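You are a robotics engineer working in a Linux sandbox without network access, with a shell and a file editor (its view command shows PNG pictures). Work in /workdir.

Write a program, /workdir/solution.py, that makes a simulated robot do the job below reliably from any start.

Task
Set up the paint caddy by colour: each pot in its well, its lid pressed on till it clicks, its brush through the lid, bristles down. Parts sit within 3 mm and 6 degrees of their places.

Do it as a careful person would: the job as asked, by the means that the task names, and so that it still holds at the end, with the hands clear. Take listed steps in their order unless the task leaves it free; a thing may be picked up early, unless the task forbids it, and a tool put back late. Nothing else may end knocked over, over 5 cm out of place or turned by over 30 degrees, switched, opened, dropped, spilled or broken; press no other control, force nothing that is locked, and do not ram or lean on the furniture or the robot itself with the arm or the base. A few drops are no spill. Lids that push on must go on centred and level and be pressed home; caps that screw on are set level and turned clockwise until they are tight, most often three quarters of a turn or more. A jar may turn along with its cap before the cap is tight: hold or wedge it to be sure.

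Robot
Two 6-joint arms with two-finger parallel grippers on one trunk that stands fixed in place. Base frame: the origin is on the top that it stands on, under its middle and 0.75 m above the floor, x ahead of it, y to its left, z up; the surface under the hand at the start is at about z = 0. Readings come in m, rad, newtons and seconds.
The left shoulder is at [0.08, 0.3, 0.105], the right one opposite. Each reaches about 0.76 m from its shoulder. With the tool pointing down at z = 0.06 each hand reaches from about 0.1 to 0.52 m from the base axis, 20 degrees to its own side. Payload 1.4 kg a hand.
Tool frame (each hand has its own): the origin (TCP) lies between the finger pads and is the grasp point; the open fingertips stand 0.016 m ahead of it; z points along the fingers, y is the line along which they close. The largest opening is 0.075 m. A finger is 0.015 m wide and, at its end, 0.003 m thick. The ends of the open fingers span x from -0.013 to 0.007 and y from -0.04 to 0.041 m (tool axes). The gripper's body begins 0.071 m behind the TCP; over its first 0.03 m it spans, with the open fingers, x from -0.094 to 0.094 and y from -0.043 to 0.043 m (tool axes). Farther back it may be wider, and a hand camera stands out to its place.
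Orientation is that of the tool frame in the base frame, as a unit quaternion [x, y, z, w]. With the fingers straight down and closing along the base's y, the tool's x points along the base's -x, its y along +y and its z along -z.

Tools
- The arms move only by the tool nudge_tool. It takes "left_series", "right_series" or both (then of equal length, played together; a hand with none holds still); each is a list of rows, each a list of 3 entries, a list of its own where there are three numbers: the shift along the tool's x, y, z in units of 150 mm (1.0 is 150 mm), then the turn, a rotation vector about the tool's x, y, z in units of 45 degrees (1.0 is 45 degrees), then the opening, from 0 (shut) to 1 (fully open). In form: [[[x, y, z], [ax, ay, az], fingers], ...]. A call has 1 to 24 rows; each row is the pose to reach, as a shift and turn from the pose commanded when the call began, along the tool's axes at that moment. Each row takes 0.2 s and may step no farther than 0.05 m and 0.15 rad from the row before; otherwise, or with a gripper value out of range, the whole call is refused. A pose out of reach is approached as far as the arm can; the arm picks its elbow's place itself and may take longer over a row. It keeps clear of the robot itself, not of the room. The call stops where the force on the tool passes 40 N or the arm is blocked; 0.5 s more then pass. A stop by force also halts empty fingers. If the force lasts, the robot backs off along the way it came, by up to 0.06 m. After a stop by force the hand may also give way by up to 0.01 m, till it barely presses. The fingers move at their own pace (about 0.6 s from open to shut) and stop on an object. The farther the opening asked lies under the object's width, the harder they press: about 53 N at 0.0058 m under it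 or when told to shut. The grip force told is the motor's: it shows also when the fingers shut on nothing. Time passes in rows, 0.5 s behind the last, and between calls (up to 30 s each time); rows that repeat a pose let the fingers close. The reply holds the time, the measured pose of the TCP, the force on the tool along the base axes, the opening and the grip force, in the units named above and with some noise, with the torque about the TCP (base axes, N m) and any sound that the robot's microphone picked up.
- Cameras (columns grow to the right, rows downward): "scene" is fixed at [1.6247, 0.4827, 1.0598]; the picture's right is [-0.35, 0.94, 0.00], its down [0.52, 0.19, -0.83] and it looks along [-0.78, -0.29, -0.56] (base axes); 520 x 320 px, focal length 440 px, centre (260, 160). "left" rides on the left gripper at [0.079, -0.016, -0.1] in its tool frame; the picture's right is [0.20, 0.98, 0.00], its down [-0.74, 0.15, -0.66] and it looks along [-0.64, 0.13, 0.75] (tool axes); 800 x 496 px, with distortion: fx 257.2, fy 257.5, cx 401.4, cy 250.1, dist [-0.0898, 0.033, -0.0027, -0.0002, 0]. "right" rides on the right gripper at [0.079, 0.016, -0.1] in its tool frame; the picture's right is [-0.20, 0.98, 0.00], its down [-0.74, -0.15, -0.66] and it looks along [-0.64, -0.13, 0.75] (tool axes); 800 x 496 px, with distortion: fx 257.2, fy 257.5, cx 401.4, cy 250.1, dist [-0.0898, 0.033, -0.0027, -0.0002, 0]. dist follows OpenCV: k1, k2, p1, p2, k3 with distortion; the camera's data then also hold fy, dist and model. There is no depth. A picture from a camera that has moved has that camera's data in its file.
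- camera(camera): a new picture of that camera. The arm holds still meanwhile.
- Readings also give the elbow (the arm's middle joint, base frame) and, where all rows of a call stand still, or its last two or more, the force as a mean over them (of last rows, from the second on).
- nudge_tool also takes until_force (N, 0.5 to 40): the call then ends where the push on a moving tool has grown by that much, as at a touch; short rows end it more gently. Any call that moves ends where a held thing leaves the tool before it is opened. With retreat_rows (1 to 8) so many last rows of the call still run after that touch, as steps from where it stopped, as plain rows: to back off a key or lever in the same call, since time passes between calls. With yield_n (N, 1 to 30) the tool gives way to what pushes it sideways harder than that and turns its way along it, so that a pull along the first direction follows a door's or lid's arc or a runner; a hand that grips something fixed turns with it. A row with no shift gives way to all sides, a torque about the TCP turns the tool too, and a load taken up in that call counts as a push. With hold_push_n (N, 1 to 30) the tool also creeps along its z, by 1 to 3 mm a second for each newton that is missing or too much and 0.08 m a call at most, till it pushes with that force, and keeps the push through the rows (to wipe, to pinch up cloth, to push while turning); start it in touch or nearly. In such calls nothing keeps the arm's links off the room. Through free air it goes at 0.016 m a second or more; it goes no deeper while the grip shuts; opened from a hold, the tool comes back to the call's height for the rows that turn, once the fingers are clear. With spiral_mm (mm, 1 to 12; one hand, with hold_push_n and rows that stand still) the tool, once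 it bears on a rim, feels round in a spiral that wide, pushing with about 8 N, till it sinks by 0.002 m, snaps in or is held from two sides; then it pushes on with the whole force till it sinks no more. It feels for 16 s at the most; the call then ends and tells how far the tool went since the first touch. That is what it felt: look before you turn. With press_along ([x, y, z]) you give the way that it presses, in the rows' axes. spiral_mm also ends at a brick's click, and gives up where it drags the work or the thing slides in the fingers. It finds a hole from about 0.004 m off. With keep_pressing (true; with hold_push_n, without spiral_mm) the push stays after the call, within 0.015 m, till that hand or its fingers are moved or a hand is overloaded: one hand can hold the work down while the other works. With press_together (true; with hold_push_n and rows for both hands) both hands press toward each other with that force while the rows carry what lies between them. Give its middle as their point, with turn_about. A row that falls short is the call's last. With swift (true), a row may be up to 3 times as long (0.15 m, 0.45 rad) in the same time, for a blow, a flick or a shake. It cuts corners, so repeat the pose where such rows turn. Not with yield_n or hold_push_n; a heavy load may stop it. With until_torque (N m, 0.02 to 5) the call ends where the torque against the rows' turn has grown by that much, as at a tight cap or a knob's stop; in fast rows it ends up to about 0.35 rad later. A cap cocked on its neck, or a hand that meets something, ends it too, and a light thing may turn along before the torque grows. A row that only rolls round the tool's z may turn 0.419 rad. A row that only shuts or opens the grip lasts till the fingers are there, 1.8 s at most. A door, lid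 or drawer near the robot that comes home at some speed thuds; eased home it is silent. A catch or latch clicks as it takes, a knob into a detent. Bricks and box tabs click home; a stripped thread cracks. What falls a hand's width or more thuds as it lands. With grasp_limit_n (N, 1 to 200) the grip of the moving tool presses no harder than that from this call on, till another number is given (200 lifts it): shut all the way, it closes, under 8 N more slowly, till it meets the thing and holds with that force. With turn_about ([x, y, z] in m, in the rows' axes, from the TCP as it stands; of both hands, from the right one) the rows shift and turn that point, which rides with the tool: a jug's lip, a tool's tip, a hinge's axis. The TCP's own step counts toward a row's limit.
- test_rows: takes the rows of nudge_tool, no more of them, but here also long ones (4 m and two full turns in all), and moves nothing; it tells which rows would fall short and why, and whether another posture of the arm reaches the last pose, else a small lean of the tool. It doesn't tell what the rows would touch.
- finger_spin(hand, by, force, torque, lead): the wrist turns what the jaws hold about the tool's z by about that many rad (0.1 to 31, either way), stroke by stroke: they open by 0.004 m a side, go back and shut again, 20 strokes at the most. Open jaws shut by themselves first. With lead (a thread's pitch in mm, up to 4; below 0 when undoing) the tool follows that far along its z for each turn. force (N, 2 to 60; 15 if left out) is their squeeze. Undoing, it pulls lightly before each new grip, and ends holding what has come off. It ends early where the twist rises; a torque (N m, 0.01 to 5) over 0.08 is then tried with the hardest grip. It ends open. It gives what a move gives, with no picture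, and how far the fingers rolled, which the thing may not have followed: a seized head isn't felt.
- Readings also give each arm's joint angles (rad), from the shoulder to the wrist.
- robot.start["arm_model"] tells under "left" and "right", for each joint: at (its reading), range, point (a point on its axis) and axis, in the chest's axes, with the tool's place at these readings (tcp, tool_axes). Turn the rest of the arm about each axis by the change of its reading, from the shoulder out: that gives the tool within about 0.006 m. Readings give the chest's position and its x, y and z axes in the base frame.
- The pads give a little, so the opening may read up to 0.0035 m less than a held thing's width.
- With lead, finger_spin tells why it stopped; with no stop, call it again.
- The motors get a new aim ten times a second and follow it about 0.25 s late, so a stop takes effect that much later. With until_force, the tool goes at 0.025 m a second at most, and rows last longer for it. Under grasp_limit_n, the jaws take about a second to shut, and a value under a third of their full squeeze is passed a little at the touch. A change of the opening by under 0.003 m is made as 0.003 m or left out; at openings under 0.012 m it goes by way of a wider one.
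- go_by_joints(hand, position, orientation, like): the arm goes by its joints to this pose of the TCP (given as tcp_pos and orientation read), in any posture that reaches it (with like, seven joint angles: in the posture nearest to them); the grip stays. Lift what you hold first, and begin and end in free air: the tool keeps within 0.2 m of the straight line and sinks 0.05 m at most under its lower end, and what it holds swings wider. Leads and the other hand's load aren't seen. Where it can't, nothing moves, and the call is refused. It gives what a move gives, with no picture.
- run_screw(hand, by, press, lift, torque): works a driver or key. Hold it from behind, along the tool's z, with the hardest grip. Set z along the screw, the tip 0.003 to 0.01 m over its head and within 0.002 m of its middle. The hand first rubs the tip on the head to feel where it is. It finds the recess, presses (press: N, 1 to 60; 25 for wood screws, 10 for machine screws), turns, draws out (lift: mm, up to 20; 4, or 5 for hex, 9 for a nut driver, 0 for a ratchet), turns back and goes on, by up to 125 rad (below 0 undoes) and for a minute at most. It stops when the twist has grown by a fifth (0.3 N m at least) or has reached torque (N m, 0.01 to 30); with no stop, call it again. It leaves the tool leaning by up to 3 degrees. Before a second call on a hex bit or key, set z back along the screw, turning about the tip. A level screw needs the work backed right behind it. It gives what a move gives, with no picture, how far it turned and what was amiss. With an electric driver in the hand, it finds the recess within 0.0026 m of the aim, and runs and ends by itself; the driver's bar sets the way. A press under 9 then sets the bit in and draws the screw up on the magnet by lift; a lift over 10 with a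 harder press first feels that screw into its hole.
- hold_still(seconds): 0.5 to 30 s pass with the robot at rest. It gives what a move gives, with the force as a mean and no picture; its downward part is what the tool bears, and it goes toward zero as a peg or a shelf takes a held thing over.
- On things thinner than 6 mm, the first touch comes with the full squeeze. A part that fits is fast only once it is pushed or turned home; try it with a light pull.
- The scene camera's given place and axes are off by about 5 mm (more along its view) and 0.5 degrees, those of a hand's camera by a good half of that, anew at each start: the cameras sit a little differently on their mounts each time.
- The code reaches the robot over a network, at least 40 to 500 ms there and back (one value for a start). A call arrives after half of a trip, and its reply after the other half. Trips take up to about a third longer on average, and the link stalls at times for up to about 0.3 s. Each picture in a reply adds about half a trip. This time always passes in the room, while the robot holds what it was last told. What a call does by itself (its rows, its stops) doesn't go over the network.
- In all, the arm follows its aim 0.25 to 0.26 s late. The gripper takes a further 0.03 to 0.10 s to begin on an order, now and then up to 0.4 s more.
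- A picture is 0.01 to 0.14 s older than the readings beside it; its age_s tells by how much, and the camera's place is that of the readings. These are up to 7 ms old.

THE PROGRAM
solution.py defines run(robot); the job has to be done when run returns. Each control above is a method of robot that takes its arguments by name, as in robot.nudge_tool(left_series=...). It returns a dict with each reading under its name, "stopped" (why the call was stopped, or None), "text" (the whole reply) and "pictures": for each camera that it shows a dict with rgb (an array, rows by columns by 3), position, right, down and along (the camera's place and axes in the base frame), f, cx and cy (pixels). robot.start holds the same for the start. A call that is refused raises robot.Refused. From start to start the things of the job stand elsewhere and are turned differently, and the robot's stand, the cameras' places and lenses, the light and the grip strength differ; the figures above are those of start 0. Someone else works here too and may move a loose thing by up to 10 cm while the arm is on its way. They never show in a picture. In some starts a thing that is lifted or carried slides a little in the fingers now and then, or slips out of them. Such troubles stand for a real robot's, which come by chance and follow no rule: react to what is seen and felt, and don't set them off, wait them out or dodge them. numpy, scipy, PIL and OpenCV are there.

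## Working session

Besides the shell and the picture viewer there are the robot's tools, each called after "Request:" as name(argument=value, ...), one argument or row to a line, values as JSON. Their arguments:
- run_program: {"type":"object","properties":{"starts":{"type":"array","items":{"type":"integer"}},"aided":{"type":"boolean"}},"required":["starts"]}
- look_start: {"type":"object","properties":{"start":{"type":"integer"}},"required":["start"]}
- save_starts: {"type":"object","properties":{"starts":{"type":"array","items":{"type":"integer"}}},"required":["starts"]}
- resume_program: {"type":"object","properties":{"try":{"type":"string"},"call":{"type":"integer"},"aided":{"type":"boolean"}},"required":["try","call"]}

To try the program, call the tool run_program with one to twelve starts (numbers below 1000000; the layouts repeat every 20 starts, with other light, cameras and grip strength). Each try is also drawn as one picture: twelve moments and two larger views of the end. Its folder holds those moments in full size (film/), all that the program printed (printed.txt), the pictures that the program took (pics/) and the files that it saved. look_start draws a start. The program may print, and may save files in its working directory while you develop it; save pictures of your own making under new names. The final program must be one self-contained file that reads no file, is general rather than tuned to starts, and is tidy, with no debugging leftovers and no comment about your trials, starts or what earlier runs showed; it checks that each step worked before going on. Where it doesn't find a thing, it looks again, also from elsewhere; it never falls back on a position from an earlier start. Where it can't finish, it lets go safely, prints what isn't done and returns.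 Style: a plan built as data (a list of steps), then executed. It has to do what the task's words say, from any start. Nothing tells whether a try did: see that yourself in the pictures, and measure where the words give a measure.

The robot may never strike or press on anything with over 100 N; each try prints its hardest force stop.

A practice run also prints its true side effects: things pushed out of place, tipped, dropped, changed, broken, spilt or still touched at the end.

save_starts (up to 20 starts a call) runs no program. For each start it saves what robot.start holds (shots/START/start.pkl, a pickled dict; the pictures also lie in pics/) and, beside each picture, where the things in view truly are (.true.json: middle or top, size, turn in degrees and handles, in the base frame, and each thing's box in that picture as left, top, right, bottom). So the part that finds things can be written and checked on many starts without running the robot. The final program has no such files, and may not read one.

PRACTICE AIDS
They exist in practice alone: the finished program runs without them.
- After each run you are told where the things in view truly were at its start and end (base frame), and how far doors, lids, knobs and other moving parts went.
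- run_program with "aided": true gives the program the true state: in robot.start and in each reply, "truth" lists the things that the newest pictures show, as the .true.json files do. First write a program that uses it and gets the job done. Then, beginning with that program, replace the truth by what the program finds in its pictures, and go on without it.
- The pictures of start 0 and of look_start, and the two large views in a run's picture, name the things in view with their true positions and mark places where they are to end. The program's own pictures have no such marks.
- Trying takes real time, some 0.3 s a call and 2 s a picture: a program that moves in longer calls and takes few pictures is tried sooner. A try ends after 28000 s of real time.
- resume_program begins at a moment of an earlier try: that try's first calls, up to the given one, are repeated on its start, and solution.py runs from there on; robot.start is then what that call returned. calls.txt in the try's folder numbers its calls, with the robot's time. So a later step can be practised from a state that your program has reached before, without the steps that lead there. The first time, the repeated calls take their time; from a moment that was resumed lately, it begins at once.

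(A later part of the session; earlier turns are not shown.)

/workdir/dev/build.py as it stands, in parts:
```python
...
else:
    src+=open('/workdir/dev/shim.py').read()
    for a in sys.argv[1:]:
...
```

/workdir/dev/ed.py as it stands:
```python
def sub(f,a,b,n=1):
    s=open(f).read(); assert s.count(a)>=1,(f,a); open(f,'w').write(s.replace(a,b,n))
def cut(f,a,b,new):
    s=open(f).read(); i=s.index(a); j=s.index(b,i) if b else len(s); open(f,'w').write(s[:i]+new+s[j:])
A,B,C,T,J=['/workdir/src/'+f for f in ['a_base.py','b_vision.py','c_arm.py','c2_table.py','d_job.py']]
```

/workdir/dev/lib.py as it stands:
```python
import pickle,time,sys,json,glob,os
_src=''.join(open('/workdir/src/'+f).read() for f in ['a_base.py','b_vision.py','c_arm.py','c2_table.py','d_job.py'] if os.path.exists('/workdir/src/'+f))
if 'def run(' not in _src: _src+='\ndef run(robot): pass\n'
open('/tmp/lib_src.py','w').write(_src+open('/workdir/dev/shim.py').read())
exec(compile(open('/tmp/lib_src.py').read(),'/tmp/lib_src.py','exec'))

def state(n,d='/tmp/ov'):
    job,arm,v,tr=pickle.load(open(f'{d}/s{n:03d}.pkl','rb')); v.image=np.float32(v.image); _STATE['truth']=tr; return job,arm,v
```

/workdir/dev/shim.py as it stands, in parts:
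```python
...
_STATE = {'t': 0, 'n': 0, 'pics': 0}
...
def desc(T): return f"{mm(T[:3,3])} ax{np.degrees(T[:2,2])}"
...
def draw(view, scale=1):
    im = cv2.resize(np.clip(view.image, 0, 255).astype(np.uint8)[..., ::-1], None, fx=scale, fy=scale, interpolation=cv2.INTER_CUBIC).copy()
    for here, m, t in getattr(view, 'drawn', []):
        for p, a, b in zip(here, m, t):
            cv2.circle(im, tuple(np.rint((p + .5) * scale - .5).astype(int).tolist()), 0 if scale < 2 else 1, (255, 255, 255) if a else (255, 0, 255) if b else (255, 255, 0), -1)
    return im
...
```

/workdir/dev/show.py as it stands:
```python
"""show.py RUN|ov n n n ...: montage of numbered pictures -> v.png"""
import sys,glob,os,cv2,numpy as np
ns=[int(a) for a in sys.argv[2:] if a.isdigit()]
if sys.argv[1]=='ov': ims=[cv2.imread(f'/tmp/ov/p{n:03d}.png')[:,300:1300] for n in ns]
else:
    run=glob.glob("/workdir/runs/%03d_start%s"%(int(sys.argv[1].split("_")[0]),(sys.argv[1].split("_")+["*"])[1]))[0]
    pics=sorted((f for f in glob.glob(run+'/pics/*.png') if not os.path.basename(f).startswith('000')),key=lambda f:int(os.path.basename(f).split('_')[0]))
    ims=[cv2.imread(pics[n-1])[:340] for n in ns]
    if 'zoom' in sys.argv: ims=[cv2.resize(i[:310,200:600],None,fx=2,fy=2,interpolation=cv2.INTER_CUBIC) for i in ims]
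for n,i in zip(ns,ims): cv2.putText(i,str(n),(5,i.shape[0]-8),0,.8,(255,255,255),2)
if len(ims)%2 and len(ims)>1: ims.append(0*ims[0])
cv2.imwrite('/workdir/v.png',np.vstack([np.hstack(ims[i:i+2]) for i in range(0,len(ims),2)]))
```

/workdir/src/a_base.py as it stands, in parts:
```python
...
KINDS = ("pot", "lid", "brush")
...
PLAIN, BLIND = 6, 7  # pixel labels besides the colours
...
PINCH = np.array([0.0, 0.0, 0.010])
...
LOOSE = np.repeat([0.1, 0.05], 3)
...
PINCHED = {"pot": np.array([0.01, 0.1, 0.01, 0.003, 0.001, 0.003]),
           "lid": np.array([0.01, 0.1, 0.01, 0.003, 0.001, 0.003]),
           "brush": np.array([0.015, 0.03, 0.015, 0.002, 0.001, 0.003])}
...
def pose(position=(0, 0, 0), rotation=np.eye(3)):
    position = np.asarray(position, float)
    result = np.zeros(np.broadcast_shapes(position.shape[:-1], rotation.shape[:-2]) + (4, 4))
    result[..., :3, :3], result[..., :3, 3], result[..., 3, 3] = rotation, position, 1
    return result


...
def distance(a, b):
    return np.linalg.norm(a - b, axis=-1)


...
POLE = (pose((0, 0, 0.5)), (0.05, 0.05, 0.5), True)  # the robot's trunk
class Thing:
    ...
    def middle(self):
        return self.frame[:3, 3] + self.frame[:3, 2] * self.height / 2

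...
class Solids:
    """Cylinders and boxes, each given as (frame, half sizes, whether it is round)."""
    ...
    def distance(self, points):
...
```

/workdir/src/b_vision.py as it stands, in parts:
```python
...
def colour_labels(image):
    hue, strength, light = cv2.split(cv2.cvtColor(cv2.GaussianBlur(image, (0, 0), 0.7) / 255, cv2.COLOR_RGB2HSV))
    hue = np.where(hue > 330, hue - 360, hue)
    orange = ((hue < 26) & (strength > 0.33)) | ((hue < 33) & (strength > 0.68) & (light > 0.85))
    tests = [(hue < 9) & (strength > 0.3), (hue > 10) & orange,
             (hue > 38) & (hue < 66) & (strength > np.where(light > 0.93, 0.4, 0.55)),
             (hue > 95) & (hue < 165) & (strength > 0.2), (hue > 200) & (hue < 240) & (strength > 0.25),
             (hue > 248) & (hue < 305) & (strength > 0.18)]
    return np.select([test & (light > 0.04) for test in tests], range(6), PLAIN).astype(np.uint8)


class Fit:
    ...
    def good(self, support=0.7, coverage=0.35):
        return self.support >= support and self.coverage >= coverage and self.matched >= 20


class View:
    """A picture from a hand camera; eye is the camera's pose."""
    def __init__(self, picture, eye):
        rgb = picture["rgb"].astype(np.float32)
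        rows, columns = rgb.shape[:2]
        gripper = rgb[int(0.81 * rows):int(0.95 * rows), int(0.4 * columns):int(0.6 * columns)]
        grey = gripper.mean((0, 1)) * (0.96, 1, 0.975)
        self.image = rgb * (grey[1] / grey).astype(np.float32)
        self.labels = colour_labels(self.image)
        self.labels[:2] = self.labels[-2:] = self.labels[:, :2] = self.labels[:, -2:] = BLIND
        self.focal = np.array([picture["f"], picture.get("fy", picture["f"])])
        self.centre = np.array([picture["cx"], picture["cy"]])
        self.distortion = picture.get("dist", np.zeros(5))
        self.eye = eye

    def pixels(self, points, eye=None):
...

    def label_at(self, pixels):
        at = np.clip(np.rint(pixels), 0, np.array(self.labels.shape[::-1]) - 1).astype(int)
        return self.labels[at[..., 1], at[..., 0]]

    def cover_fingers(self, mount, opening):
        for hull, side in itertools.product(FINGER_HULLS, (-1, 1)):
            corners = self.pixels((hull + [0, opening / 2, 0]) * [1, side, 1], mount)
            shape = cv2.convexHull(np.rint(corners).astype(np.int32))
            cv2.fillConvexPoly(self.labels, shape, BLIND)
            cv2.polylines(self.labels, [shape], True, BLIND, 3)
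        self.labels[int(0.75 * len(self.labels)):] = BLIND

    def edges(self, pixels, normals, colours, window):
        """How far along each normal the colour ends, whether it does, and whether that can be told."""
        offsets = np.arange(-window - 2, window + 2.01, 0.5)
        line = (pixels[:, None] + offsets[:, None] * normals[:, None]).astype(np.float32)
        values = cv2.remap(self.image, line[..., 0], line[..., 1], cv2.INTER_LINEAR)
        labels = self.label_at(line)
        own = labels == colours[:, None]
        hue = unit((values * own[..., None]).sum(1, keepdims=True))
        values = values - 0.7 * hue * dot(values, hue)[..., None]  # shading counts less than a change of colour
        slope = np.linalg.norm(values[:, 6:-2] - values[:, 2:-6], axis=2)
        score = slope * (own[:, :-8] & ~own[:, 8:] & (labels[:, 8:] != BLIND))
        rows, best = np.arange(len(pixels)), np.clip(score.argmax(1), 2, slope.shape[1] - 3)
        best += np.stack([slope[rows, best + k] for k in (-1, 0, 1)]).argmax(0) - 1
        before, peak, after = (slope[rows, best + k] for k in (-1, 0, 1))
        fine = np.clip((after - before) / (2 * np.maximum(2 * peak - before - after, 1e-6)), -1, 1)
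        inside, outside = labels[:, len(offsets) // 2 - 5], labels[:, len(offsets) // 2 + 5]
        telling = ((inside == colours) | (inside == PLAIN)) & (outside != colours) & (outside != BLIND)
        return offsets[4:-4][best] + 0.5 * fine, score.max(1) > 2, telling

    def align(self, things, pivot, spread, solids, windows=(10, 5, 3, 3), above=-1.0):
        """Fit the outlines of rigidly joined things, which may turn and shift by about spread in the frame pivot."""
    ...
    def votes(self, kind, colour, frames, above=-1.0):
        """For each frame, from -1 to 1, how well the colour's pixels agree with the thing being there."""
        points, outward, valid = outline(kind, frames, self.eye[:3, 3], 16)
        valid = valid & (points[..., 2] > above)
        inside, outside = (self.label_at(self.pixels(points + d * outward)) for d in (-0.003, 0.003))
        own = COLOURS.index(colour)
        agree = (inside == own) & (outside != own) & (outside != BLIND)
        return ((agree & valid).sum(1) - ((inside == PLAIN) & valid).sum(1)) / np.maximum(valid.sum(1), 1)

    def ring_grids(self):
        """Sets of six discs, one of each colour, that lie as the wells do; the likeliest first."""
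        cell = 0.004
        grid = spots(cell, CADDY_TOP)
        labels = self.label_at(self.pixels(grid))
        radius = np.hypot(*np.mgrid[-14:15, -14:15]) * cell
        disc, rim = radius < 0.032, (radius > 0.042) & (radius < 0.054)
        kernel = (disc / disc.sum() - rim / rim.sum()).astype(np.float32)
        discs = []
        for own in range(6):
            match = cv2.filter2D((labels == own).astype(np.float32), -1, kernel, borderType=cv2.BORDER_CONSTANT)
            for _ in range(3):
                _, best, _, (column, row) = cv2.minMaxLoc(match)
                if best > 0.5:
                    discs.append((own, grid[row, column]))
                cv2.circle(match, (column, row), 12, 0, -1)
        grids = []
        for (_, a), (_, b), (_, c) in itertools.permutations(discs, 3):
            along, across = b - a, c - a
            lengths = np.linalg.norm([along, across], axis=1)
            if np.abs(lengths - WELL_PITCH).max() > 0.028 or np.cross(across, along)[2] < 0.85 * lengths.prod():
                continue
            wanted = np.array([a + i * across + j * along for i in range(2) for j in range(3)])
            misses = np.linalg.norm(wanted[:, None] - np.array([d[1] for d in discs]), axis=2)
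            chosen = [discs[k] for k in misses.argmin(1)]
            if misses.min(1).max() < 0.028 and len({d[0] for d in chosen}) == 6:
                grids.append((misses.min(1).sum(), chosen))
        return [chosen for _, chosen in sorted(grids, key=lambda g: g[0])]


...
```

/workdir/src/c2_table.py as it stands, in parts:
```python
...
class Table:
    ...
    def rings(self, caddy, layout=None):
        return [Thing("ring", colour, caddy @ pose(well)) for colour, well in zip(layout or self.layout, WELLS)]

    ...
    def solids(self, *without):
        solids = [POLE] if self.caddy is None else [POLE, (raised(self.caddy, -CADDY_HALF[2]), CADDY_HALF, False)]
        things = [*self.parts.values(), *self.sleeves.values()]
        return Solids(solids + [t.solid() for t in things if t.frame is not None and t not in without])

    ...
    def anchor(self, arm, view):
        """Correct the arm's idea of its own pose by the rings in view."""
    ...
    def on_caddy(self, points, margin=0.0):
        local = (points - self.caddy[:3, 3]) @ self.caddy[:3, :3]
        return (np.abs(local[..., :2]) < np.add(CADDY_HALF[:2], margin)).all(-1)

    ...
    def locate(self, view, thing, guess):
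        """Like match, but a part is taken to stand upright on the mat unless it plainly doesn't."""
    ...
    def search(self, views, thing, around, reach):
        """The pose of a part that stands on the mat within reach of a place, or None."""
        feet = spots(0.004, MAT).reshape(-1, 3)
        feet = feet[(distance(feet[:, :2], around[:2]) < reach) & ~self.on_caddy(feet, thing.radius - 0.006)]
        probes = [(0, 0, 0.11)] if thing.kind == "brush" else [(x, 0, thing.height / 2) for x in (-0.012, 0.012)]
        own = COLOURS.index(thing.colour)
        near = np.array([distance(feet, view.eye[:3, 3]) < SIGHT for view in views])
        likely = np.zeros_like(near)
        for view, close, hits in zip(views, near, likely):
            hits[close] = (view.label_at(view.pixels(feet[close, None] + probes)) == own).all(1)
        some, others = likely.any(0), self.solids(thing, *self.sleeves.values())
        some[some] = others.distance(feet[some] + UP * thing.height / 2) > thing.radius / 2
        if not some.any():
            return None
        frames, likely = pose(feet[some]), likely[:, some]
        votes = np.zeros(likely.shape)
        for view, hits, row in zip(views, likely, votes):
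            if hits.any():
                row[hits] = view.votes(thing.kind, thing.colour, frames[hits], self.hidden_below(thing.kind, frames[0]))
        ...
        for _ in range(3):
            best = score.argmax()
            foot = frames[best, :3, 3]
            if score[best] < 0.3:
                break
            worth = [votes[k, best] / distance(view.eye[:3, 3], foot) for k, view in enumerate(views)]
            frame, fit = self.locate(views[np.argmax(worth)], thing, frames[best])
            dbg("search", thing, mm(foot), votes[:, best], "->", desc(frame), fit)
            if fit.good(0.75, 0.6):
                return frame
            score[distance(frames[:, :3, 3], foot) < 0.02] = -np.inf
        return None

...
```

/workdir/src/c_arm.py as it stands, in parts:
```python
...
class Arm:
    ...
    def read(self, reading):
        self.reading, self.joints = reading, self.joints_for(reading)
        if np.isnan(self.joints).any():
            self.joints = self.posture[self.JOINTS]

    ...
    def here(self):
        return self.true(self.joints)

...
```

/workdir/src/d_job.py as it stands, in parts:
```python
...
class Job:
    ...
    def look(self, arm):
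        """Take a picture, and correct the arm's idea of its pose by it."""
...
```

```bash
cd /workdir; sed -i 's#run=glob.glob(f./workdir/runs/{int(sys.argv\[1\]):03d}_\*.)\[0\]#run=glob.glob("/workdir/runs/%03d_start%s"%(int(sys.argv[1].split("_")[0]),(sys.argv[1].split("_")+["*"])[1]))[0]#' dev/replay.py dev/show.py; grep -n "run=glob" dev/replay.py dev/show.py; time python3 dev/replay.py 9_3 > /tmp/rep.txt; tail -2 /tmp/rep.txt; python3 dev/show.py ov 32 57 60 61
```

```text
dev/replay.py:3:run=glob.glob("/workdir/runs/%03d_start%s"%(int(sys.argv[1].split("_")[0]),(sys.argv[1].split("_")+["*"])[1]))[0]
dev/show.py:6:    run=glob.glob("/workdir/runs/%03d_start%s"%(int(sys.argv[1].split("_")[0]),(sys.argv[1].split("_")+["*"])[1]))[0]
The caddy is set up.
real 63 cpu 66
real	1m4.937s
user	0m55.375s
sys	0m12.328s
```

View /workdir/v.png

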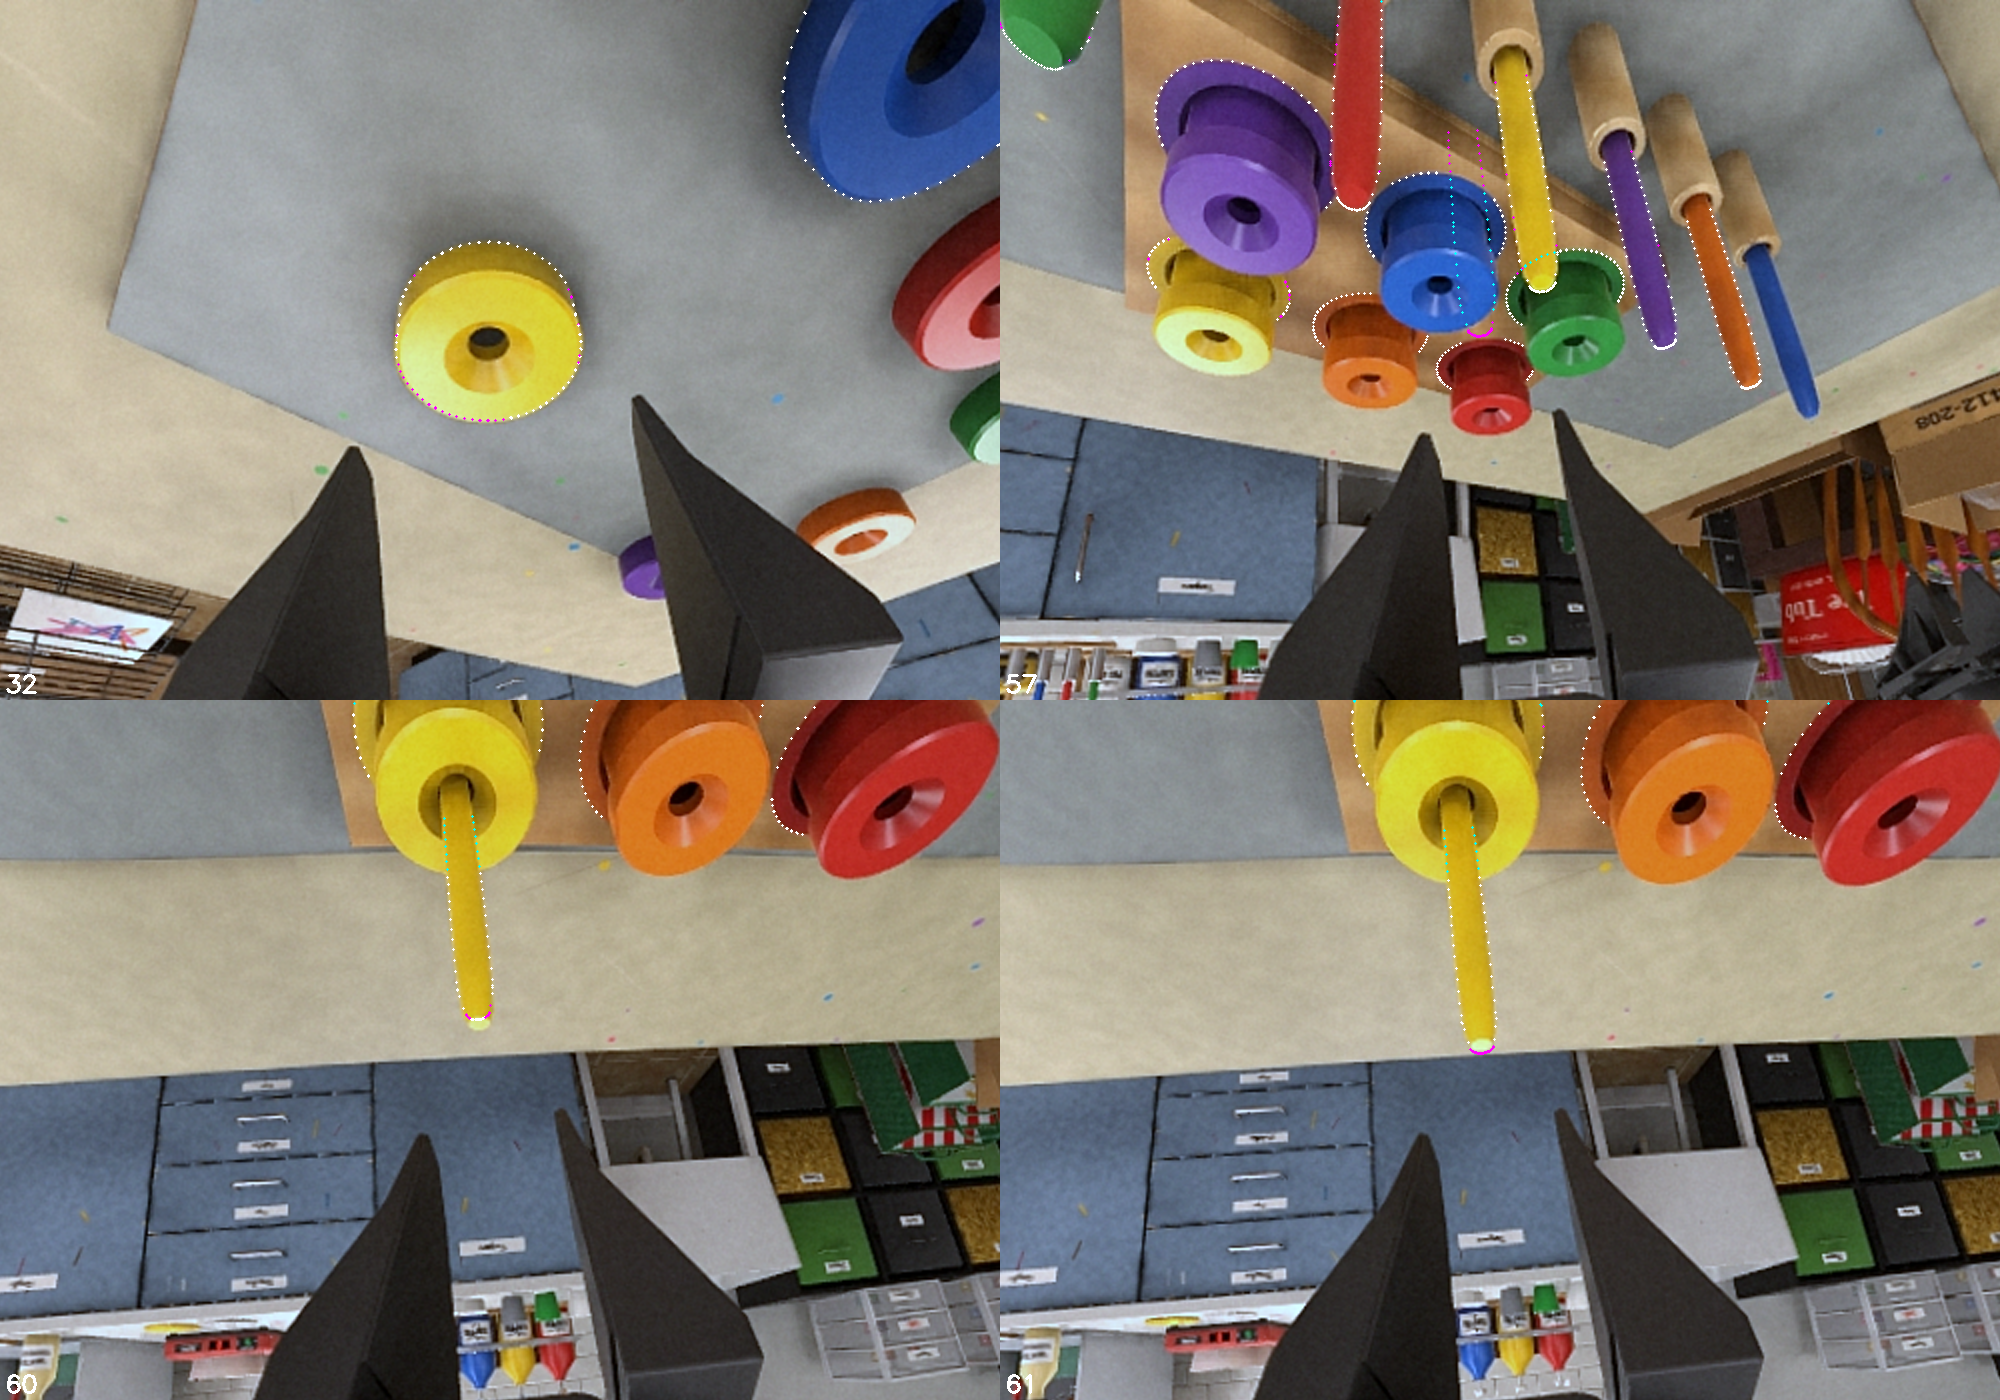

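```bash
cd /workdir; cat > /tmp/t3.py <<'E'
exec(open('/workdir/dev/lib.py').read())
def px(n,pts):
    job,arm,v=state(n)
    for name,(X,Y) in pts.items():
        x,y=(X+300)//2,Y//2; c=v.image[y,x]; h=cv2.cvtColor(c[None,None]/255,cv2.COLOR_RGB2HSV)[0,0]
        print(n,name,c,'hsv %.0f %.2f %.2f'%tuple(h),v.labels[y,x])
px(32,dict(yglare=(420,380),yglare2=(450,410),ytop=(560,330),orange=(815,540),orange2=(895,520),green=(985,440),red=(930,350),table=(200,450),table2=(950,520),mat=(300,200)))
px(60,dict(tip=(479,324),table=(400,300)))
px(61,dict(tip=(481,346),table=(400,300)))
px(57,dict(lid=(180,340),wood=(300,100),sleeve=(500,20)))
# brightest share in start pictures
for n in range(20):
    s=pickle.load(open(f'/workdir/shots/{n}/start.pkl','rb')); out=[]
    for c in ('left','right'):
        v=View(s['pictures'][c],np.eye(4)); raw=s['pictures'][c]['rgb']
        top=v.image[:200].reshape(-1,3); h=cv2.cvtColor(top[None]/255,cv2.COLOR_RGB2HSV)[0]
        m=(h[:,0]>25)&(h[:,0]<70)&(h[:,1]>.1)&(h[:,1]<.35)
        out.append(f"{m.mean():.2f} p50 {np.percentile(top[m],50,axis=0)} p99 {np.percentile(top[m],99,axis=0)} max {raw.max((0,1))} gain {(v.image[100,400]/raw[100,400]*100).round()}")
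    print(n,*out)
E
python3 /tmp/t3.py
```

```text
32 yglare [219.8 237.  157.2] hsv 73 0.34 0.93 6
32 yglare2 [218.1 234.  143.4] hsv 71 0.39 0.92 6
32 ytop [219.  211.   49.7] hsv 57 0.77 0.86 2
32 orange [193.1 114.   65.9] hsv 23 0.66 0.76 1
32 orange2 [219.8 230.  224.2] hsv 146 0.04 0.90 6
32 green [195.6 229.  211.6] hsv 149 0.15 0.90 6
32 red [217.2 151.  156.1] hsv 355 0.30 0.85 6
32 table [204.2 194.  168.8] hsv 43 0.17 0.80 6
32 table2 [212.9 205.  190.8] hsv 39 0.10 0.83 6
32 mat [162.9 169.  171.1] hsv 195 0.05 0.67 6
60 tip [217.4 231.  141.5] hsv 69 0.39 0.91 6
60 table [181.6 176.  154.5] hsv 48 0.15 0.71 6
61 tip [216.9 250.  185.2] hsv 91 0.26 0.98 6
61 table [190.5 184.  166.2] hsv 44 0.13 0.75 6
57 lid [218.  247.  186.8] hsv 89 0.24 0.97 6
57 wood [ 71.   42.  103.4] hsv 268 0.59 0.41 5
57 sleeve [157.4 123.   82.2] hsv 33 0.48 0.62 6
0 0.25 p50 [210.  193.  165.6] p99 [219.1 203.  175.4] max [255 255 253] gain [101. 100. 110.] 0.26 p50 [213.2 196.  166.9] p99 [220.  205.  175.5] max [255 239 226] gain [ 97. 100. 108.]
1 0.33 p50 [211.9 195.  165.9] p99 [226.1 210.  180. ] max [240 240 238] gain [102. 100. 108.] 0.11 p50 [214.3 197.  167.3] p99 [221.6 204.  174.4] max [239 230 232] gain [105. 100. 101.]
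2 0.25 p50 [215.2 197.  170.4] p99 [226.8 208.  181.5] max [249 250 237] gain [105. 100. 111.] 0.32 p50 [176.9 167.  146.7] p99 [190.5 180.  160.9] max [241 227 215] gain [ 97. 100. 109.]
3 0.33 p50 [180.7 169.  142.1] p99 [198.6 185.  160.4] max [227 226 229] gain [ 99. 100. 108.] 0.10 p50 [218.7 211.  185.8] p99 [219.5 219.  196.4] max [255 255 255] gain [ 86. 100. 117.]
4 0.16 p50 [233.2 215.  182.9] p99 [241.5 222.  190.7] max [255 255 255] gain [104. 100.  97.] 0.35 p50 [256.9 237.  204.1] p99 [264.2 245.  211.2] max [255 255 255] gain [104. 100. 101.]
5 0.33 p50 [171.3 159.  134.4] p99 [186.5 173.  149. ] max [211 210 205] gain [101. 100. 104.] 0.04 p50 [197.7 186.  163.7] p99 [207.7 196.  176.3] max [255 255 255] gain [ 99. 100. 106.]
6 0.36 p50 [165.5 152.  127.9] p99 [179.6 164.  141.9] max [218 216 213] gain [101. 100. 108.] 0.07 p50 [172.8 160.  135.2] p99 [178.9 165.  140.3] max [225 213 207] gain [101. 100. 102.]
7 0.34 p50 [170.9 161.  135.9] p99 [188.5 177.  151.5] max [235 239 242] gain [ 98. 100. 111.] 0.07 p50 [196.8 183.  154.5] p99 [205.  191.  162.3] max [255 226 211] gain [ 91. 100. 112.]
8 0.34 p50 [173.5 163.  137.1] p99 [191.  179.  153.3] max [242 234 224] gain [ 92. 100. 116.] 0.08 p50 [183.9 172.  147.9] p99 [191.5 179.  155.6] max [240 224 212] gain [ 95. 100. 110.]
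9 0.33 p50 [172.9 160.  135.2] p99 [184.7 172.  147.9] max [240 235 236] gain [ 98. 100. 106.] 0.19 p50 [162.6 154.  135.2] p99 [168.5 159.  140.7] max [231 208 202] gain [ 97. 100. 110.]
10 0.25 p50 [199.4 185.  156.9] p99 [217.4 201.  173.3] max [242 237 240] gain [100. 100. 103.] 0.34 p50 [198.5 189.  164.9] p99 [205.1 196.  172.4] max [249 207 197] gain [ 95. 100. 107.]
11 0.34 p50 [204.7 190.  160.3] p99 [219.6 204.  175. ] max [242 241 245] gain [100. 100. 105.] 0.20 p50 [201.4 190.  162.5] p99 [209.7 198.  171.2] max [255 244 236] gain [ 92. 100. 108.]
12 0.29 p50 [247.9 221.  196.4] p99 [257.6 230.  206. ] max [255 255 255] gain [108. 100. 106.] 0.26 p50 [223.2 206.  176.9] p99 [233.5 217.  188. ] max [255 255 255] gain [102. 100. 101.]
13 0.34 p50 [155.2 150.  130.3] p99 [173.1 168.  151.1] max [226 198 184] gain [ 81. 100. 130.] 0.11 p50 [186.1 174.  146.3] p99 [195.2 182.  154.5] max [248 244 234] gain [102. 100. 103.]
14 0.32 p50 [181.9 169.  144.4] p99 [191.7 178.  154.4] max [247 243 234] gain [ 98. 100. 111.] 0.18 p50 [222.1 208.  181.8] p99 [229.9 216.  191.9] max [255 255 249] gain [ 97. 100. 112.]
15 0.33 p50 [223.2 206.  176. ] p99 [237.1 220.  190.5] max [244 255 255] gain [107. 100. 104.] 0.20 p50 [229.8 212.  181.3] p99 [239.8 221.  189.6] max [255 255 231] gain [100. 100. 104.]
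16 0.34 p50 [247.2 231.  196.5] p99 [250.1 254.  218.5] max [255 255 251] gain [ 98. 100. 110.] 0.19 p50 [231.4 215.  185.8] p99 [241.4 224.  194.3] max [255 247 230] gain [ 99. 100. 106.]
17 0.31 p50 [189.1 175.  144. ] p99 [200.3 184.  154.9] max [222 212 216] gain [101. 100. 109.] 0.06 p50 [215.3 198.  165.9] p99 [224.2 206.  174.6] max [255 255 245] gain [ 99. 100. 109.]
18 0.11 p50 [171.8 162.  139.6] p99 [179.5 168.  147.3] max [250 242 242] gain [ 97. 100. 110.] 0.36 p50 [191.9 177.  147.2] p99 [209.3 193.  164.9] max [255 247 252] gain [ 97. 100. 111.]
19 0.31 p50 [196.2 181.  153.1] p99 [208.1 191.  164.6] max [255 255 255] gain [ 99. 100. 115.] 0.07 p50 [221.9 205.  174.8] p99 [233.9 217.  187.8] max [255 255 255] gain [100. 100. 108.]
```

```bash
cd /workdir; cat > dev/replay.py <<'E'
"""replay.py RUN_START [own] [prof] [ov]: feed a run's replies to its own solution.py (own) or the current one; states go to /tmp/st/RUN_START, overlays to /tmp/ov"""
import sys,pickle,glob,os,numpy as np,cv2,shutil
run=glob.glob("/workdir/runs/%03d_start%s"%(int(sys.argv[1].split("_")[0]),(sys.argv[1].split("_")+["*"])[1]))[0]
start,log=pickle.load(open(run+'/log.pkl','rb'))
pics=sorted((f for f in glob.glob(run+'/pics/*.png') if not os.path.basename(f).startswith('000')),key=lambda f:int(os.path.basename(f).split('_')[0]))
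class End(BaseException): pass
LAST={}
class Robot:
    replay=True
    class Refused(Exception): pass
    def __init__(s): s.start=start; s.i=0; s.p=0
    def __getattr__(s,name):
        def call(**kw):
            if s.i>=len(log): raise End('log ends')
            n,k,r=log[s.i]; s.i+=1
            if n!=name: raise End(f'diverged at {s.i}: {name} for {n}')
            if n=='camera':
                LAST.update(meta=list(r['pictures'].values())[0],path=pics[s.p])
                r=dict(r); r['pictures']={c:dict(p,rgb=cv2.imread(pics[s.p])[...,::-1]) for c,p in r['pictures'].items()}; s.p+=1
            return r
        return call
path=run+'/solution.py' if 'own' in sys.argv else '/workdir/solution.py'
G={}; exec(compile(open(path).read(),path,'exec'),G)
G['checkpoint']=lambda *a,**k:None
if 'ov' in sys.argv:
    shutil.rmtree('/tmp/ov',ignore_errors=True); os.makedirs('/tmp/ov'); G['KEEP_DIR']='/tmp/ov'
if 'prof' not in sys.argv:
    D='/tmp/st/'+sys.argv[1]; shutil.rmtree(D,ignore_errors=True); os.makedirs(D)
    _pic=G['Arm'].picture; _ji=G['Job'].__init__; J=[]
    def ji(self,r): J.append(self); _ji(self,r)
    G['Job'].__init__=ji
    def picture(arm):
        v=_pic(arm); lo,J[0].lookouts=J[0].lookouts,None
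        pickle.dump((J[0],arm,v.eye,dict(LAST),G['_STATE'].get('truth')),open(f'{D}/s{v.number:03d}.pkl','wb')); J[0].lookouts=lo; return v
    G['Arm'].picture=picture
def go():
    try: G['run'](Robot())
    except End as e: print(e)
if 'prof' in sys.argv:
    import cProfile,pstats; cProfile.run('go()','/tmp/prof'); pstats.Stats('/tmp/prof').sort_stats('cumtime').print_stats(45)
else: go()
E
cat > dev/lib.py <<'E'
import pickle,time,sys,json,glob,os,io,contextlib
_src=''.join(open(os.environ.get('SRC','/workdir/src')+'/'+f).read() for f in ['a_base.py','b_vision.py','c_arm.py','c2_table.py','d_job.py'])
_p=f'/tmp/lib_src{os.getpid()%10}.py'; open(_p,'w').write(_src+open('/workdir/dev/shim.py').read())
exec(compile(open(_p).read(),_p,'exec'))
quiet=lambda: contextlib.redirect_stdout(io.StringIO())
def count(run): return len(glob.glob(f'/tmp/st/{run}/s*.pkl'))
def state(run,n,look=False):
    job,arm,eye,last,tr=pickle.load(open(f'/tmp/st/{run}/s{n:03d}.pkl','rb')); _STATE['truth']=tr; _STATE['pics']=n
    v=View(dict(last['meta'],rgb=cv2.imread(last['path'])[...,::-1]),eye)
    if look:
        class R:
            def camera(s,camera): return dict(pictures={camera:dict(last['meta'],rgb=cv2.imread(last['path'])[...,::-1])})
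        arm.robot=R()
        with quiet(): v=job.look(arm)
    return job,arm,v
def montage(views,cols=2,scale=2,crop=(150,650,0,350)):
    ims=[]
    for v in views:
        i=draw(v,scale)[crop[2]*scale:crop[3]*scale,crop[0]*scale:crop[1]*scale].copy(); cv2.putText(i,str(v.number),(5,i.shape[0]-8),0,.8,(255,255,255),2); ims.append(i)
    while len(ims)%cols: ims.append(0*ims[0])
    cv2.imwrite('/workdir/v.png',np.vstack([np.hstack(ims[i:i+cols]) for i in range(0,len(ims),cols)]))
E
rm -rf /tmp/src_old; cp -r src /tmp/src_old
python3 dev/replay.py 9_3 own > /tmp/r93.txt & python3 dev/replay.py 9_0 own > /tmp/r90.txt; wait; tail -n2 /tmp/r93.txt /tmp/r90.txt; ls /tmp/st/9_0 | wc -l; du -sh /tmp/st; df -h /tmp /workdir | tail -2; du -sh runs
```

```text
==> /tmp/r93.txt <==
The caddy is set up.
real 60 cpu 59

==> /tmp/r90.txt <==
The caddy is set up.
real 52 cpu 50
71
5.9M	/tmp/st
/dev/vda        252G  2.3G   79G   3% /
/dev/vda        252G  2.3G   79G   3% /
285M	runs
```

```bash
cd /workdir; python3 - <<'E'
exec(open('/workdir/dev/ed.py').read())
sub(B,"""    tests = [(hue < 9) & (strength > 0.3), (hue > 10) & orange,
             (hue > 38) & (hue < 66) & (strength > np.where(light > 0.93, 0.4, 0.55)),
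""","""    yellow = (hue > 38) & (hue < 75) & (strength > np.where(hue > 46, 0.33, 0.55))
    tests = [(hue < 9) & (strength > 0.3), (hue > 10) & orange, yellow,
""")
sub(B,"""        self.labels[:2] =""","""        self.glare = cv2.GaussianBlur(rgb, (0, 0), 0.7).max(2) > 240  # overexposed: it may be of any colour
        self.labels[:2] =""")
sub(B,"""    def label_at(self, pixels):
        at = np.clip(np.rint(pixels), 0, np.array(self.labels.shape[::-1]) - 1).astype(int)
        return self.labels[at[..., 1], at[..., 0]]
""","""    def label_at(self, pixels):
        \"\"\"The pixels' labels, and whether they glare.\"\"\"
        at = np.clip(np.rint(pixels), 0, np.array(self.labels.shape[::-1]) - 1).astype(int)
        labels = self.labels[at[..., 1], at[..., 0]]
        return labels, self.glare[at[..., 1], at[..., 0]] & (labels != BLIND)
""")
sub(B,"        labels = self.label_at(line)\n","        labels, glare = self.label_at(line)\n")
sub(B,"""        score = slope * (own[:, :-8] & ~own[:, 8:] & (labels[:, 8:] != BLIND))
""","""        ends = (own | glare)[:, :-8] & ~own[:, 8:] & (labels[:, 8:] != BLIND)
        score = slope * ends * np.where(glare[:, 8:], 0.15, 1)
""")
sub(B,"""        inside, outside = labels[:, len(offsets) // 2 - 5], labels[:, len(offsets) // 2 + 5]
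        telling = ((inside == colours) | (inside == PLAIN)) & (outside != colours) & (outside != BLIND)
""","""        inside, outside = len(offsets) // 2 - 5, len(offsets) // 2 + 5
        telling = (own | (labels == PLAIN) & ~glare)[:, inside] & (~own & (labels != BLIND))[:, outside]
""")
sub(B,"""        inside, outside = (self.label_at(self.pixels(points + d * outward)) for d in (-0.003, 0.003))
""","""        (inside, glare), (outside, _) = (self.label_at(self.pixels(points + d * outward)) for d in (-0.003, 0.003))
""")
sub(B,"((inside == PLAIN) & valid).sum(1)","((inside == PLAIN) & ~glare & valid).sum(1)")
sub(B,"labels = self.label_at(self.pixels(grid))","labels = self.label_at(self.pixels(grid))[0]")
sub(T,"""            hits[close] = (view.label_at(view.pixels(feet[close, None] + probes)) == own).all(1)
""","""            labels, glare = view.label_at(view.pixels(feet[close, None] + probes))
            hits[close] = (labels == own).any(1) & ((labels == own) | glare).all(1)
""")
sub(T,"if fit.good(0.75, 0.6):\n                return frame","if fit.good(0.75 if score[best] < 1.5 else 0.6, 0.6):\n                return frame")
E
cat > dev/t_fit.py <<'E'
exec(open('/workdir/dev/lib.py').read())
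R={}
for run in sys.argv[1:]:
  for n in range(11,count(run)+1):
    job,arm,v=state(run,n); T=job.table
    if T.caddy is None or not job.surveyed: continue
    v.cover_fingers(arm.mount,arm.opening+.002*bool(arm.held))
    def add(k,fit,c): R.setdefault(k,[]).append((fit.support,fit.coverage,run,n,c))
    if arm.held:
        t=arm.held; t.frame=arm.here@arm.in_hand
        add('held '+t.kind,v.align([t],arm.here@pose(PINCH),PINCHED[t.kind],Solids([POLE])),t.colour)
    fit=v.align(T.rings(T.caddy),T.caddy,LOOSE/5,T.solids())
    if fit.coverage>.1: add('rings',fit,'')
    with quiet(): T.anchor(arm,v)
    for t in T.parts.values():
        if t.carried or t.frame is None or distance(t.middle[:2],arm.here[:2,3])>.04 or arm.held: continue
        if t.kind!='brush' and T.parts[KINDS[KINDS.index(t.kind)+1],t.colour].frame is not None and distance(T.parts[KINDS[KINDS.index(t.kind)+1],t.colour].middle[:2],t.middle[:2])<.01: continue
        f,fit=T.locate(v,t,t.frame); add(('seated ' if T.on_caddy(t.middle) else 'loose ')+t.kind,fit,t.colour)
for k,a in sorted(R.items()):
    print(k,len(a),'mean s %.3f c %.3f'%tuple(np.mean([x[:2] for x in a],0)),'| worst s:',['%.2f %s p%d %s'%(x[0],*x[2:]) for x in sorted(a)[:3]],'| c:',['%.2f %s p%d %s'%x[1:] for x in sorted(a,key=lambda x:x[1])[:2]])
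E
SRC=/tmp/src_old python3 dev/t_fit.py 9_0 9_3 > /tmp/a.txt & python3 dev/t_fit.py 9_0 9_3 > /tmp/b.txt; wait; cat /tmp/a.txt; echo; cat /tmp/b.txt
```

```text
held brush 14 mean s 0.916 c 0.648 | worst s: ['0.72 9_3 p64 yellow', '0.81 9_0 p54 yellow', '0.82 9_3 p59 yellow'] | c: ['0.59 9_3 p67 orange', '0.62 9_3 p79 blue']
held lid 15 mean s 0.860 c 0.634 | worst s: ['0.54 9_3 p38 yellow', '0.55 9_3 p37 yellow', '0.55 9_3 p39 yellow'] | c: ['0.59 9_0 p48 blue', '0.59 9_3 p38 yellow']
held pot 13 mean s 0.982 c 0.664 | worst s: ['0.95 9_0 p30 blue', '0.95 9_0 p27 purple', '0.97 9_3 p30 green'] | c: ['0.53 9_3 p18 orange', '0.57 9_3 p27 blue']
loose brush 13 mean s 0.872 c 0.967 | worst s: ['0.00 9_3 p57 yellow', '0.68 9_0 p53 yellow', '0.88 9_3 p58 yellow'] | c: ['0.60 9_3 p57 yellow', '0.99 9_0 p53 yellow']
loose lid 13 mean s 0.918 c 0.989 | worst s: ['0.64 9_3 p32 yellow', '0.69 9_3 p36 yellow', '0.80 9_0 p35 yellow'] | c: ['0.86 9_0 p47 blue', '1.00 9_0 p35 yellow']
loose pot 14 mean s 0.929 c 0.985 | worst s: ['0.84 9_3 p29 green', '0.85 9_3 p17 orange', '0.88 9_3 p14 yellow'] | c: ['0.88 9_3 p14 yellow', '0.95 9_0 p32 green']
rings 110 mean s 0.984 c 0.364 | worst s: ['0.86 9_0 p20 ', '0.93 9_3 p33 ', '0.93 9_0 p41 '] | c: ['0.11 9_0 p29 ', '0.11 9_0 p69 ']
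seated brush 18 mean s 0.924 c 0.811 | worst s: ['0.54 9_3 p61 yellow', '0.70 9_3 p63 yellow', '0.72 9_3 p60 yellow'] | c: ['0.79 9_3 p60 yellow', '0.79 9_3 p77 purple']
seated lid 13 mean s 0.964 c 0.624 | worst s: ['0.72 9_3 p40 yellow', '0.95 9_3 p62 blue', '0.95 9_0 p46 purple'] | c: ['0.59 9_3 p62 blue', '0.60 9_0 p46 purple']
seated pot 12 mean s 0.799 c 0.812 | worst s: ['0.68 9_0 p19 yellow', '0.71 9_0 p31 blue', '0.74 9_3 p31 green'] | c: ['0.77 9_3 p19 orange', '0.79 9_0 p22 orange']

held brush 14 mean s 0.920 c 0.648 | worst s: ['0.80 9_3 p64 yellow', '0.81 9_0 p54 yellow', '0.84 9_3 p59 yellow'] | c: ['0.60 9_3 p67 orange', '0.62 9_3 p79 blue']
held lid 15 mean s 0.932 c 0.627 | worst s: ['0.79 9_3 p51 blue', '0.80 9_3 p38 yellow', '0.86 9_0 p36 yellow'] | c: ['0.51 9_3 p39 yellow', '0.59 9_0 p48 blue']
held pot 13 mean s 0.984 c 0.665 | worst s: ['0.95 9_0 p30 blue', '0.95 9_0 p27 purple', '0.97 9_3 p30 green'] | c: ['0.54 9_3 p18 orange', '0.57 9_3 p27 blue']
loose brush 13 mean s 0.875 c 0.975 | worst s: ['0.08 9_3 p57 yellow', '0.71 9_0 p53 yellow', '0.81 9_3 p58 yellow'] | c: ['0.71 9_3 p57 yellow', '0.97 9_3 p58 yellow']
loose lid 13 mean s 0.988 c 0.989 | worst s: ['0.94 9_3 p32 yellow', '0.97 9_0 p35 yellow', '0.97 9_3 p36 yellow'] | c: ['0.86 9_0 p47 blue', '1.00 9_0 p35 yellow']
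loose pot 14 mean s 0.925 c 0.987 | worst s: ['0.83 9_3 p29 green', '0.84 9_3 p17 orange', '0.84 9_3 p14 yellow'] | c: ['0.88 9_3 p14 yellow', '0.95 9_0 p32 green']
rings 110 mean s 0.984 c 0.364 | worst s: ['0.89 9_0 p20 ', '0.93 9_3 p33 ', '0.93 9_0 p41 '] | c: ['0.11 9_0 p29 ', '0.11 9_0 p69 ']
seated brush 18 mean s 0.987 c 0.799 | worst s: ['0.84 9_0 p58 orange', '0.93 9_3 p65 yellow', '0.98 9_3 p60 yellow'] | c: ['0.66 9_3 p61 yellow', '0.78 9_3 p65 yellow']
seated lid 13 mean s 0.982 c 0.624 | worst s: ['0.95 9_3 p62 blue', '0.95 9_0 p46 purple', '0.95 9_3 p40 yellow'] | c: ['0.59 9_3 p62 blue', '0.60 9_0 p46 purple']
seated pot 12 mean s 0.814 c 0.811 | worst s: ['0.71 9_0 p31 blue', '0.73 9_0 p19 yellow', '0.74 9_3 p31 green'] | c: ['0.77 9_3 p19 orange', '0.79 9_0 p22 orange']
```

```bash
cd /workdir; cat > dev/v.py <<'E'
"""v.py RUN:N ...: overlays with the current source -> v.png"""
exec(open('/workdir/dev/lib.py').read())
vs=[]; crop=(250,550,0,260); sc=3
for a in sys.argv[1:]:
    if a=='wide': crop=(100,700,0,340); sc=2; continue
    run,n=a.split(':'); job,arm,v=state(run,int(n),True); T=job.table
    if not arm.held:
        for t in T.parts.values():
            if t.frame is not None and distance(t.middle[:2],arm.here[:2,3])<.04: f,fit=T.locate(v,t,t.frame); print(a,t,desc(f),fit)
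    vs.append(v)
montage(vs,2 if sc==2 else 3 if len(vs)>4 else 2,sc if len(vs)<5 else 2,crop)
E
python3 dev/v.py 9_0:53 9_0:54 9_0:31 9_3:51
```

```text
9_0:53 yellow brush [241.8 -55.8   8.3] ax[ 0.1 -0. ] <53 s0.71 c1.00>
9_0:31 blue pot [335.7 -29.4  16.8] ax[0. 0.] <29 s0.71 c0.79>
```

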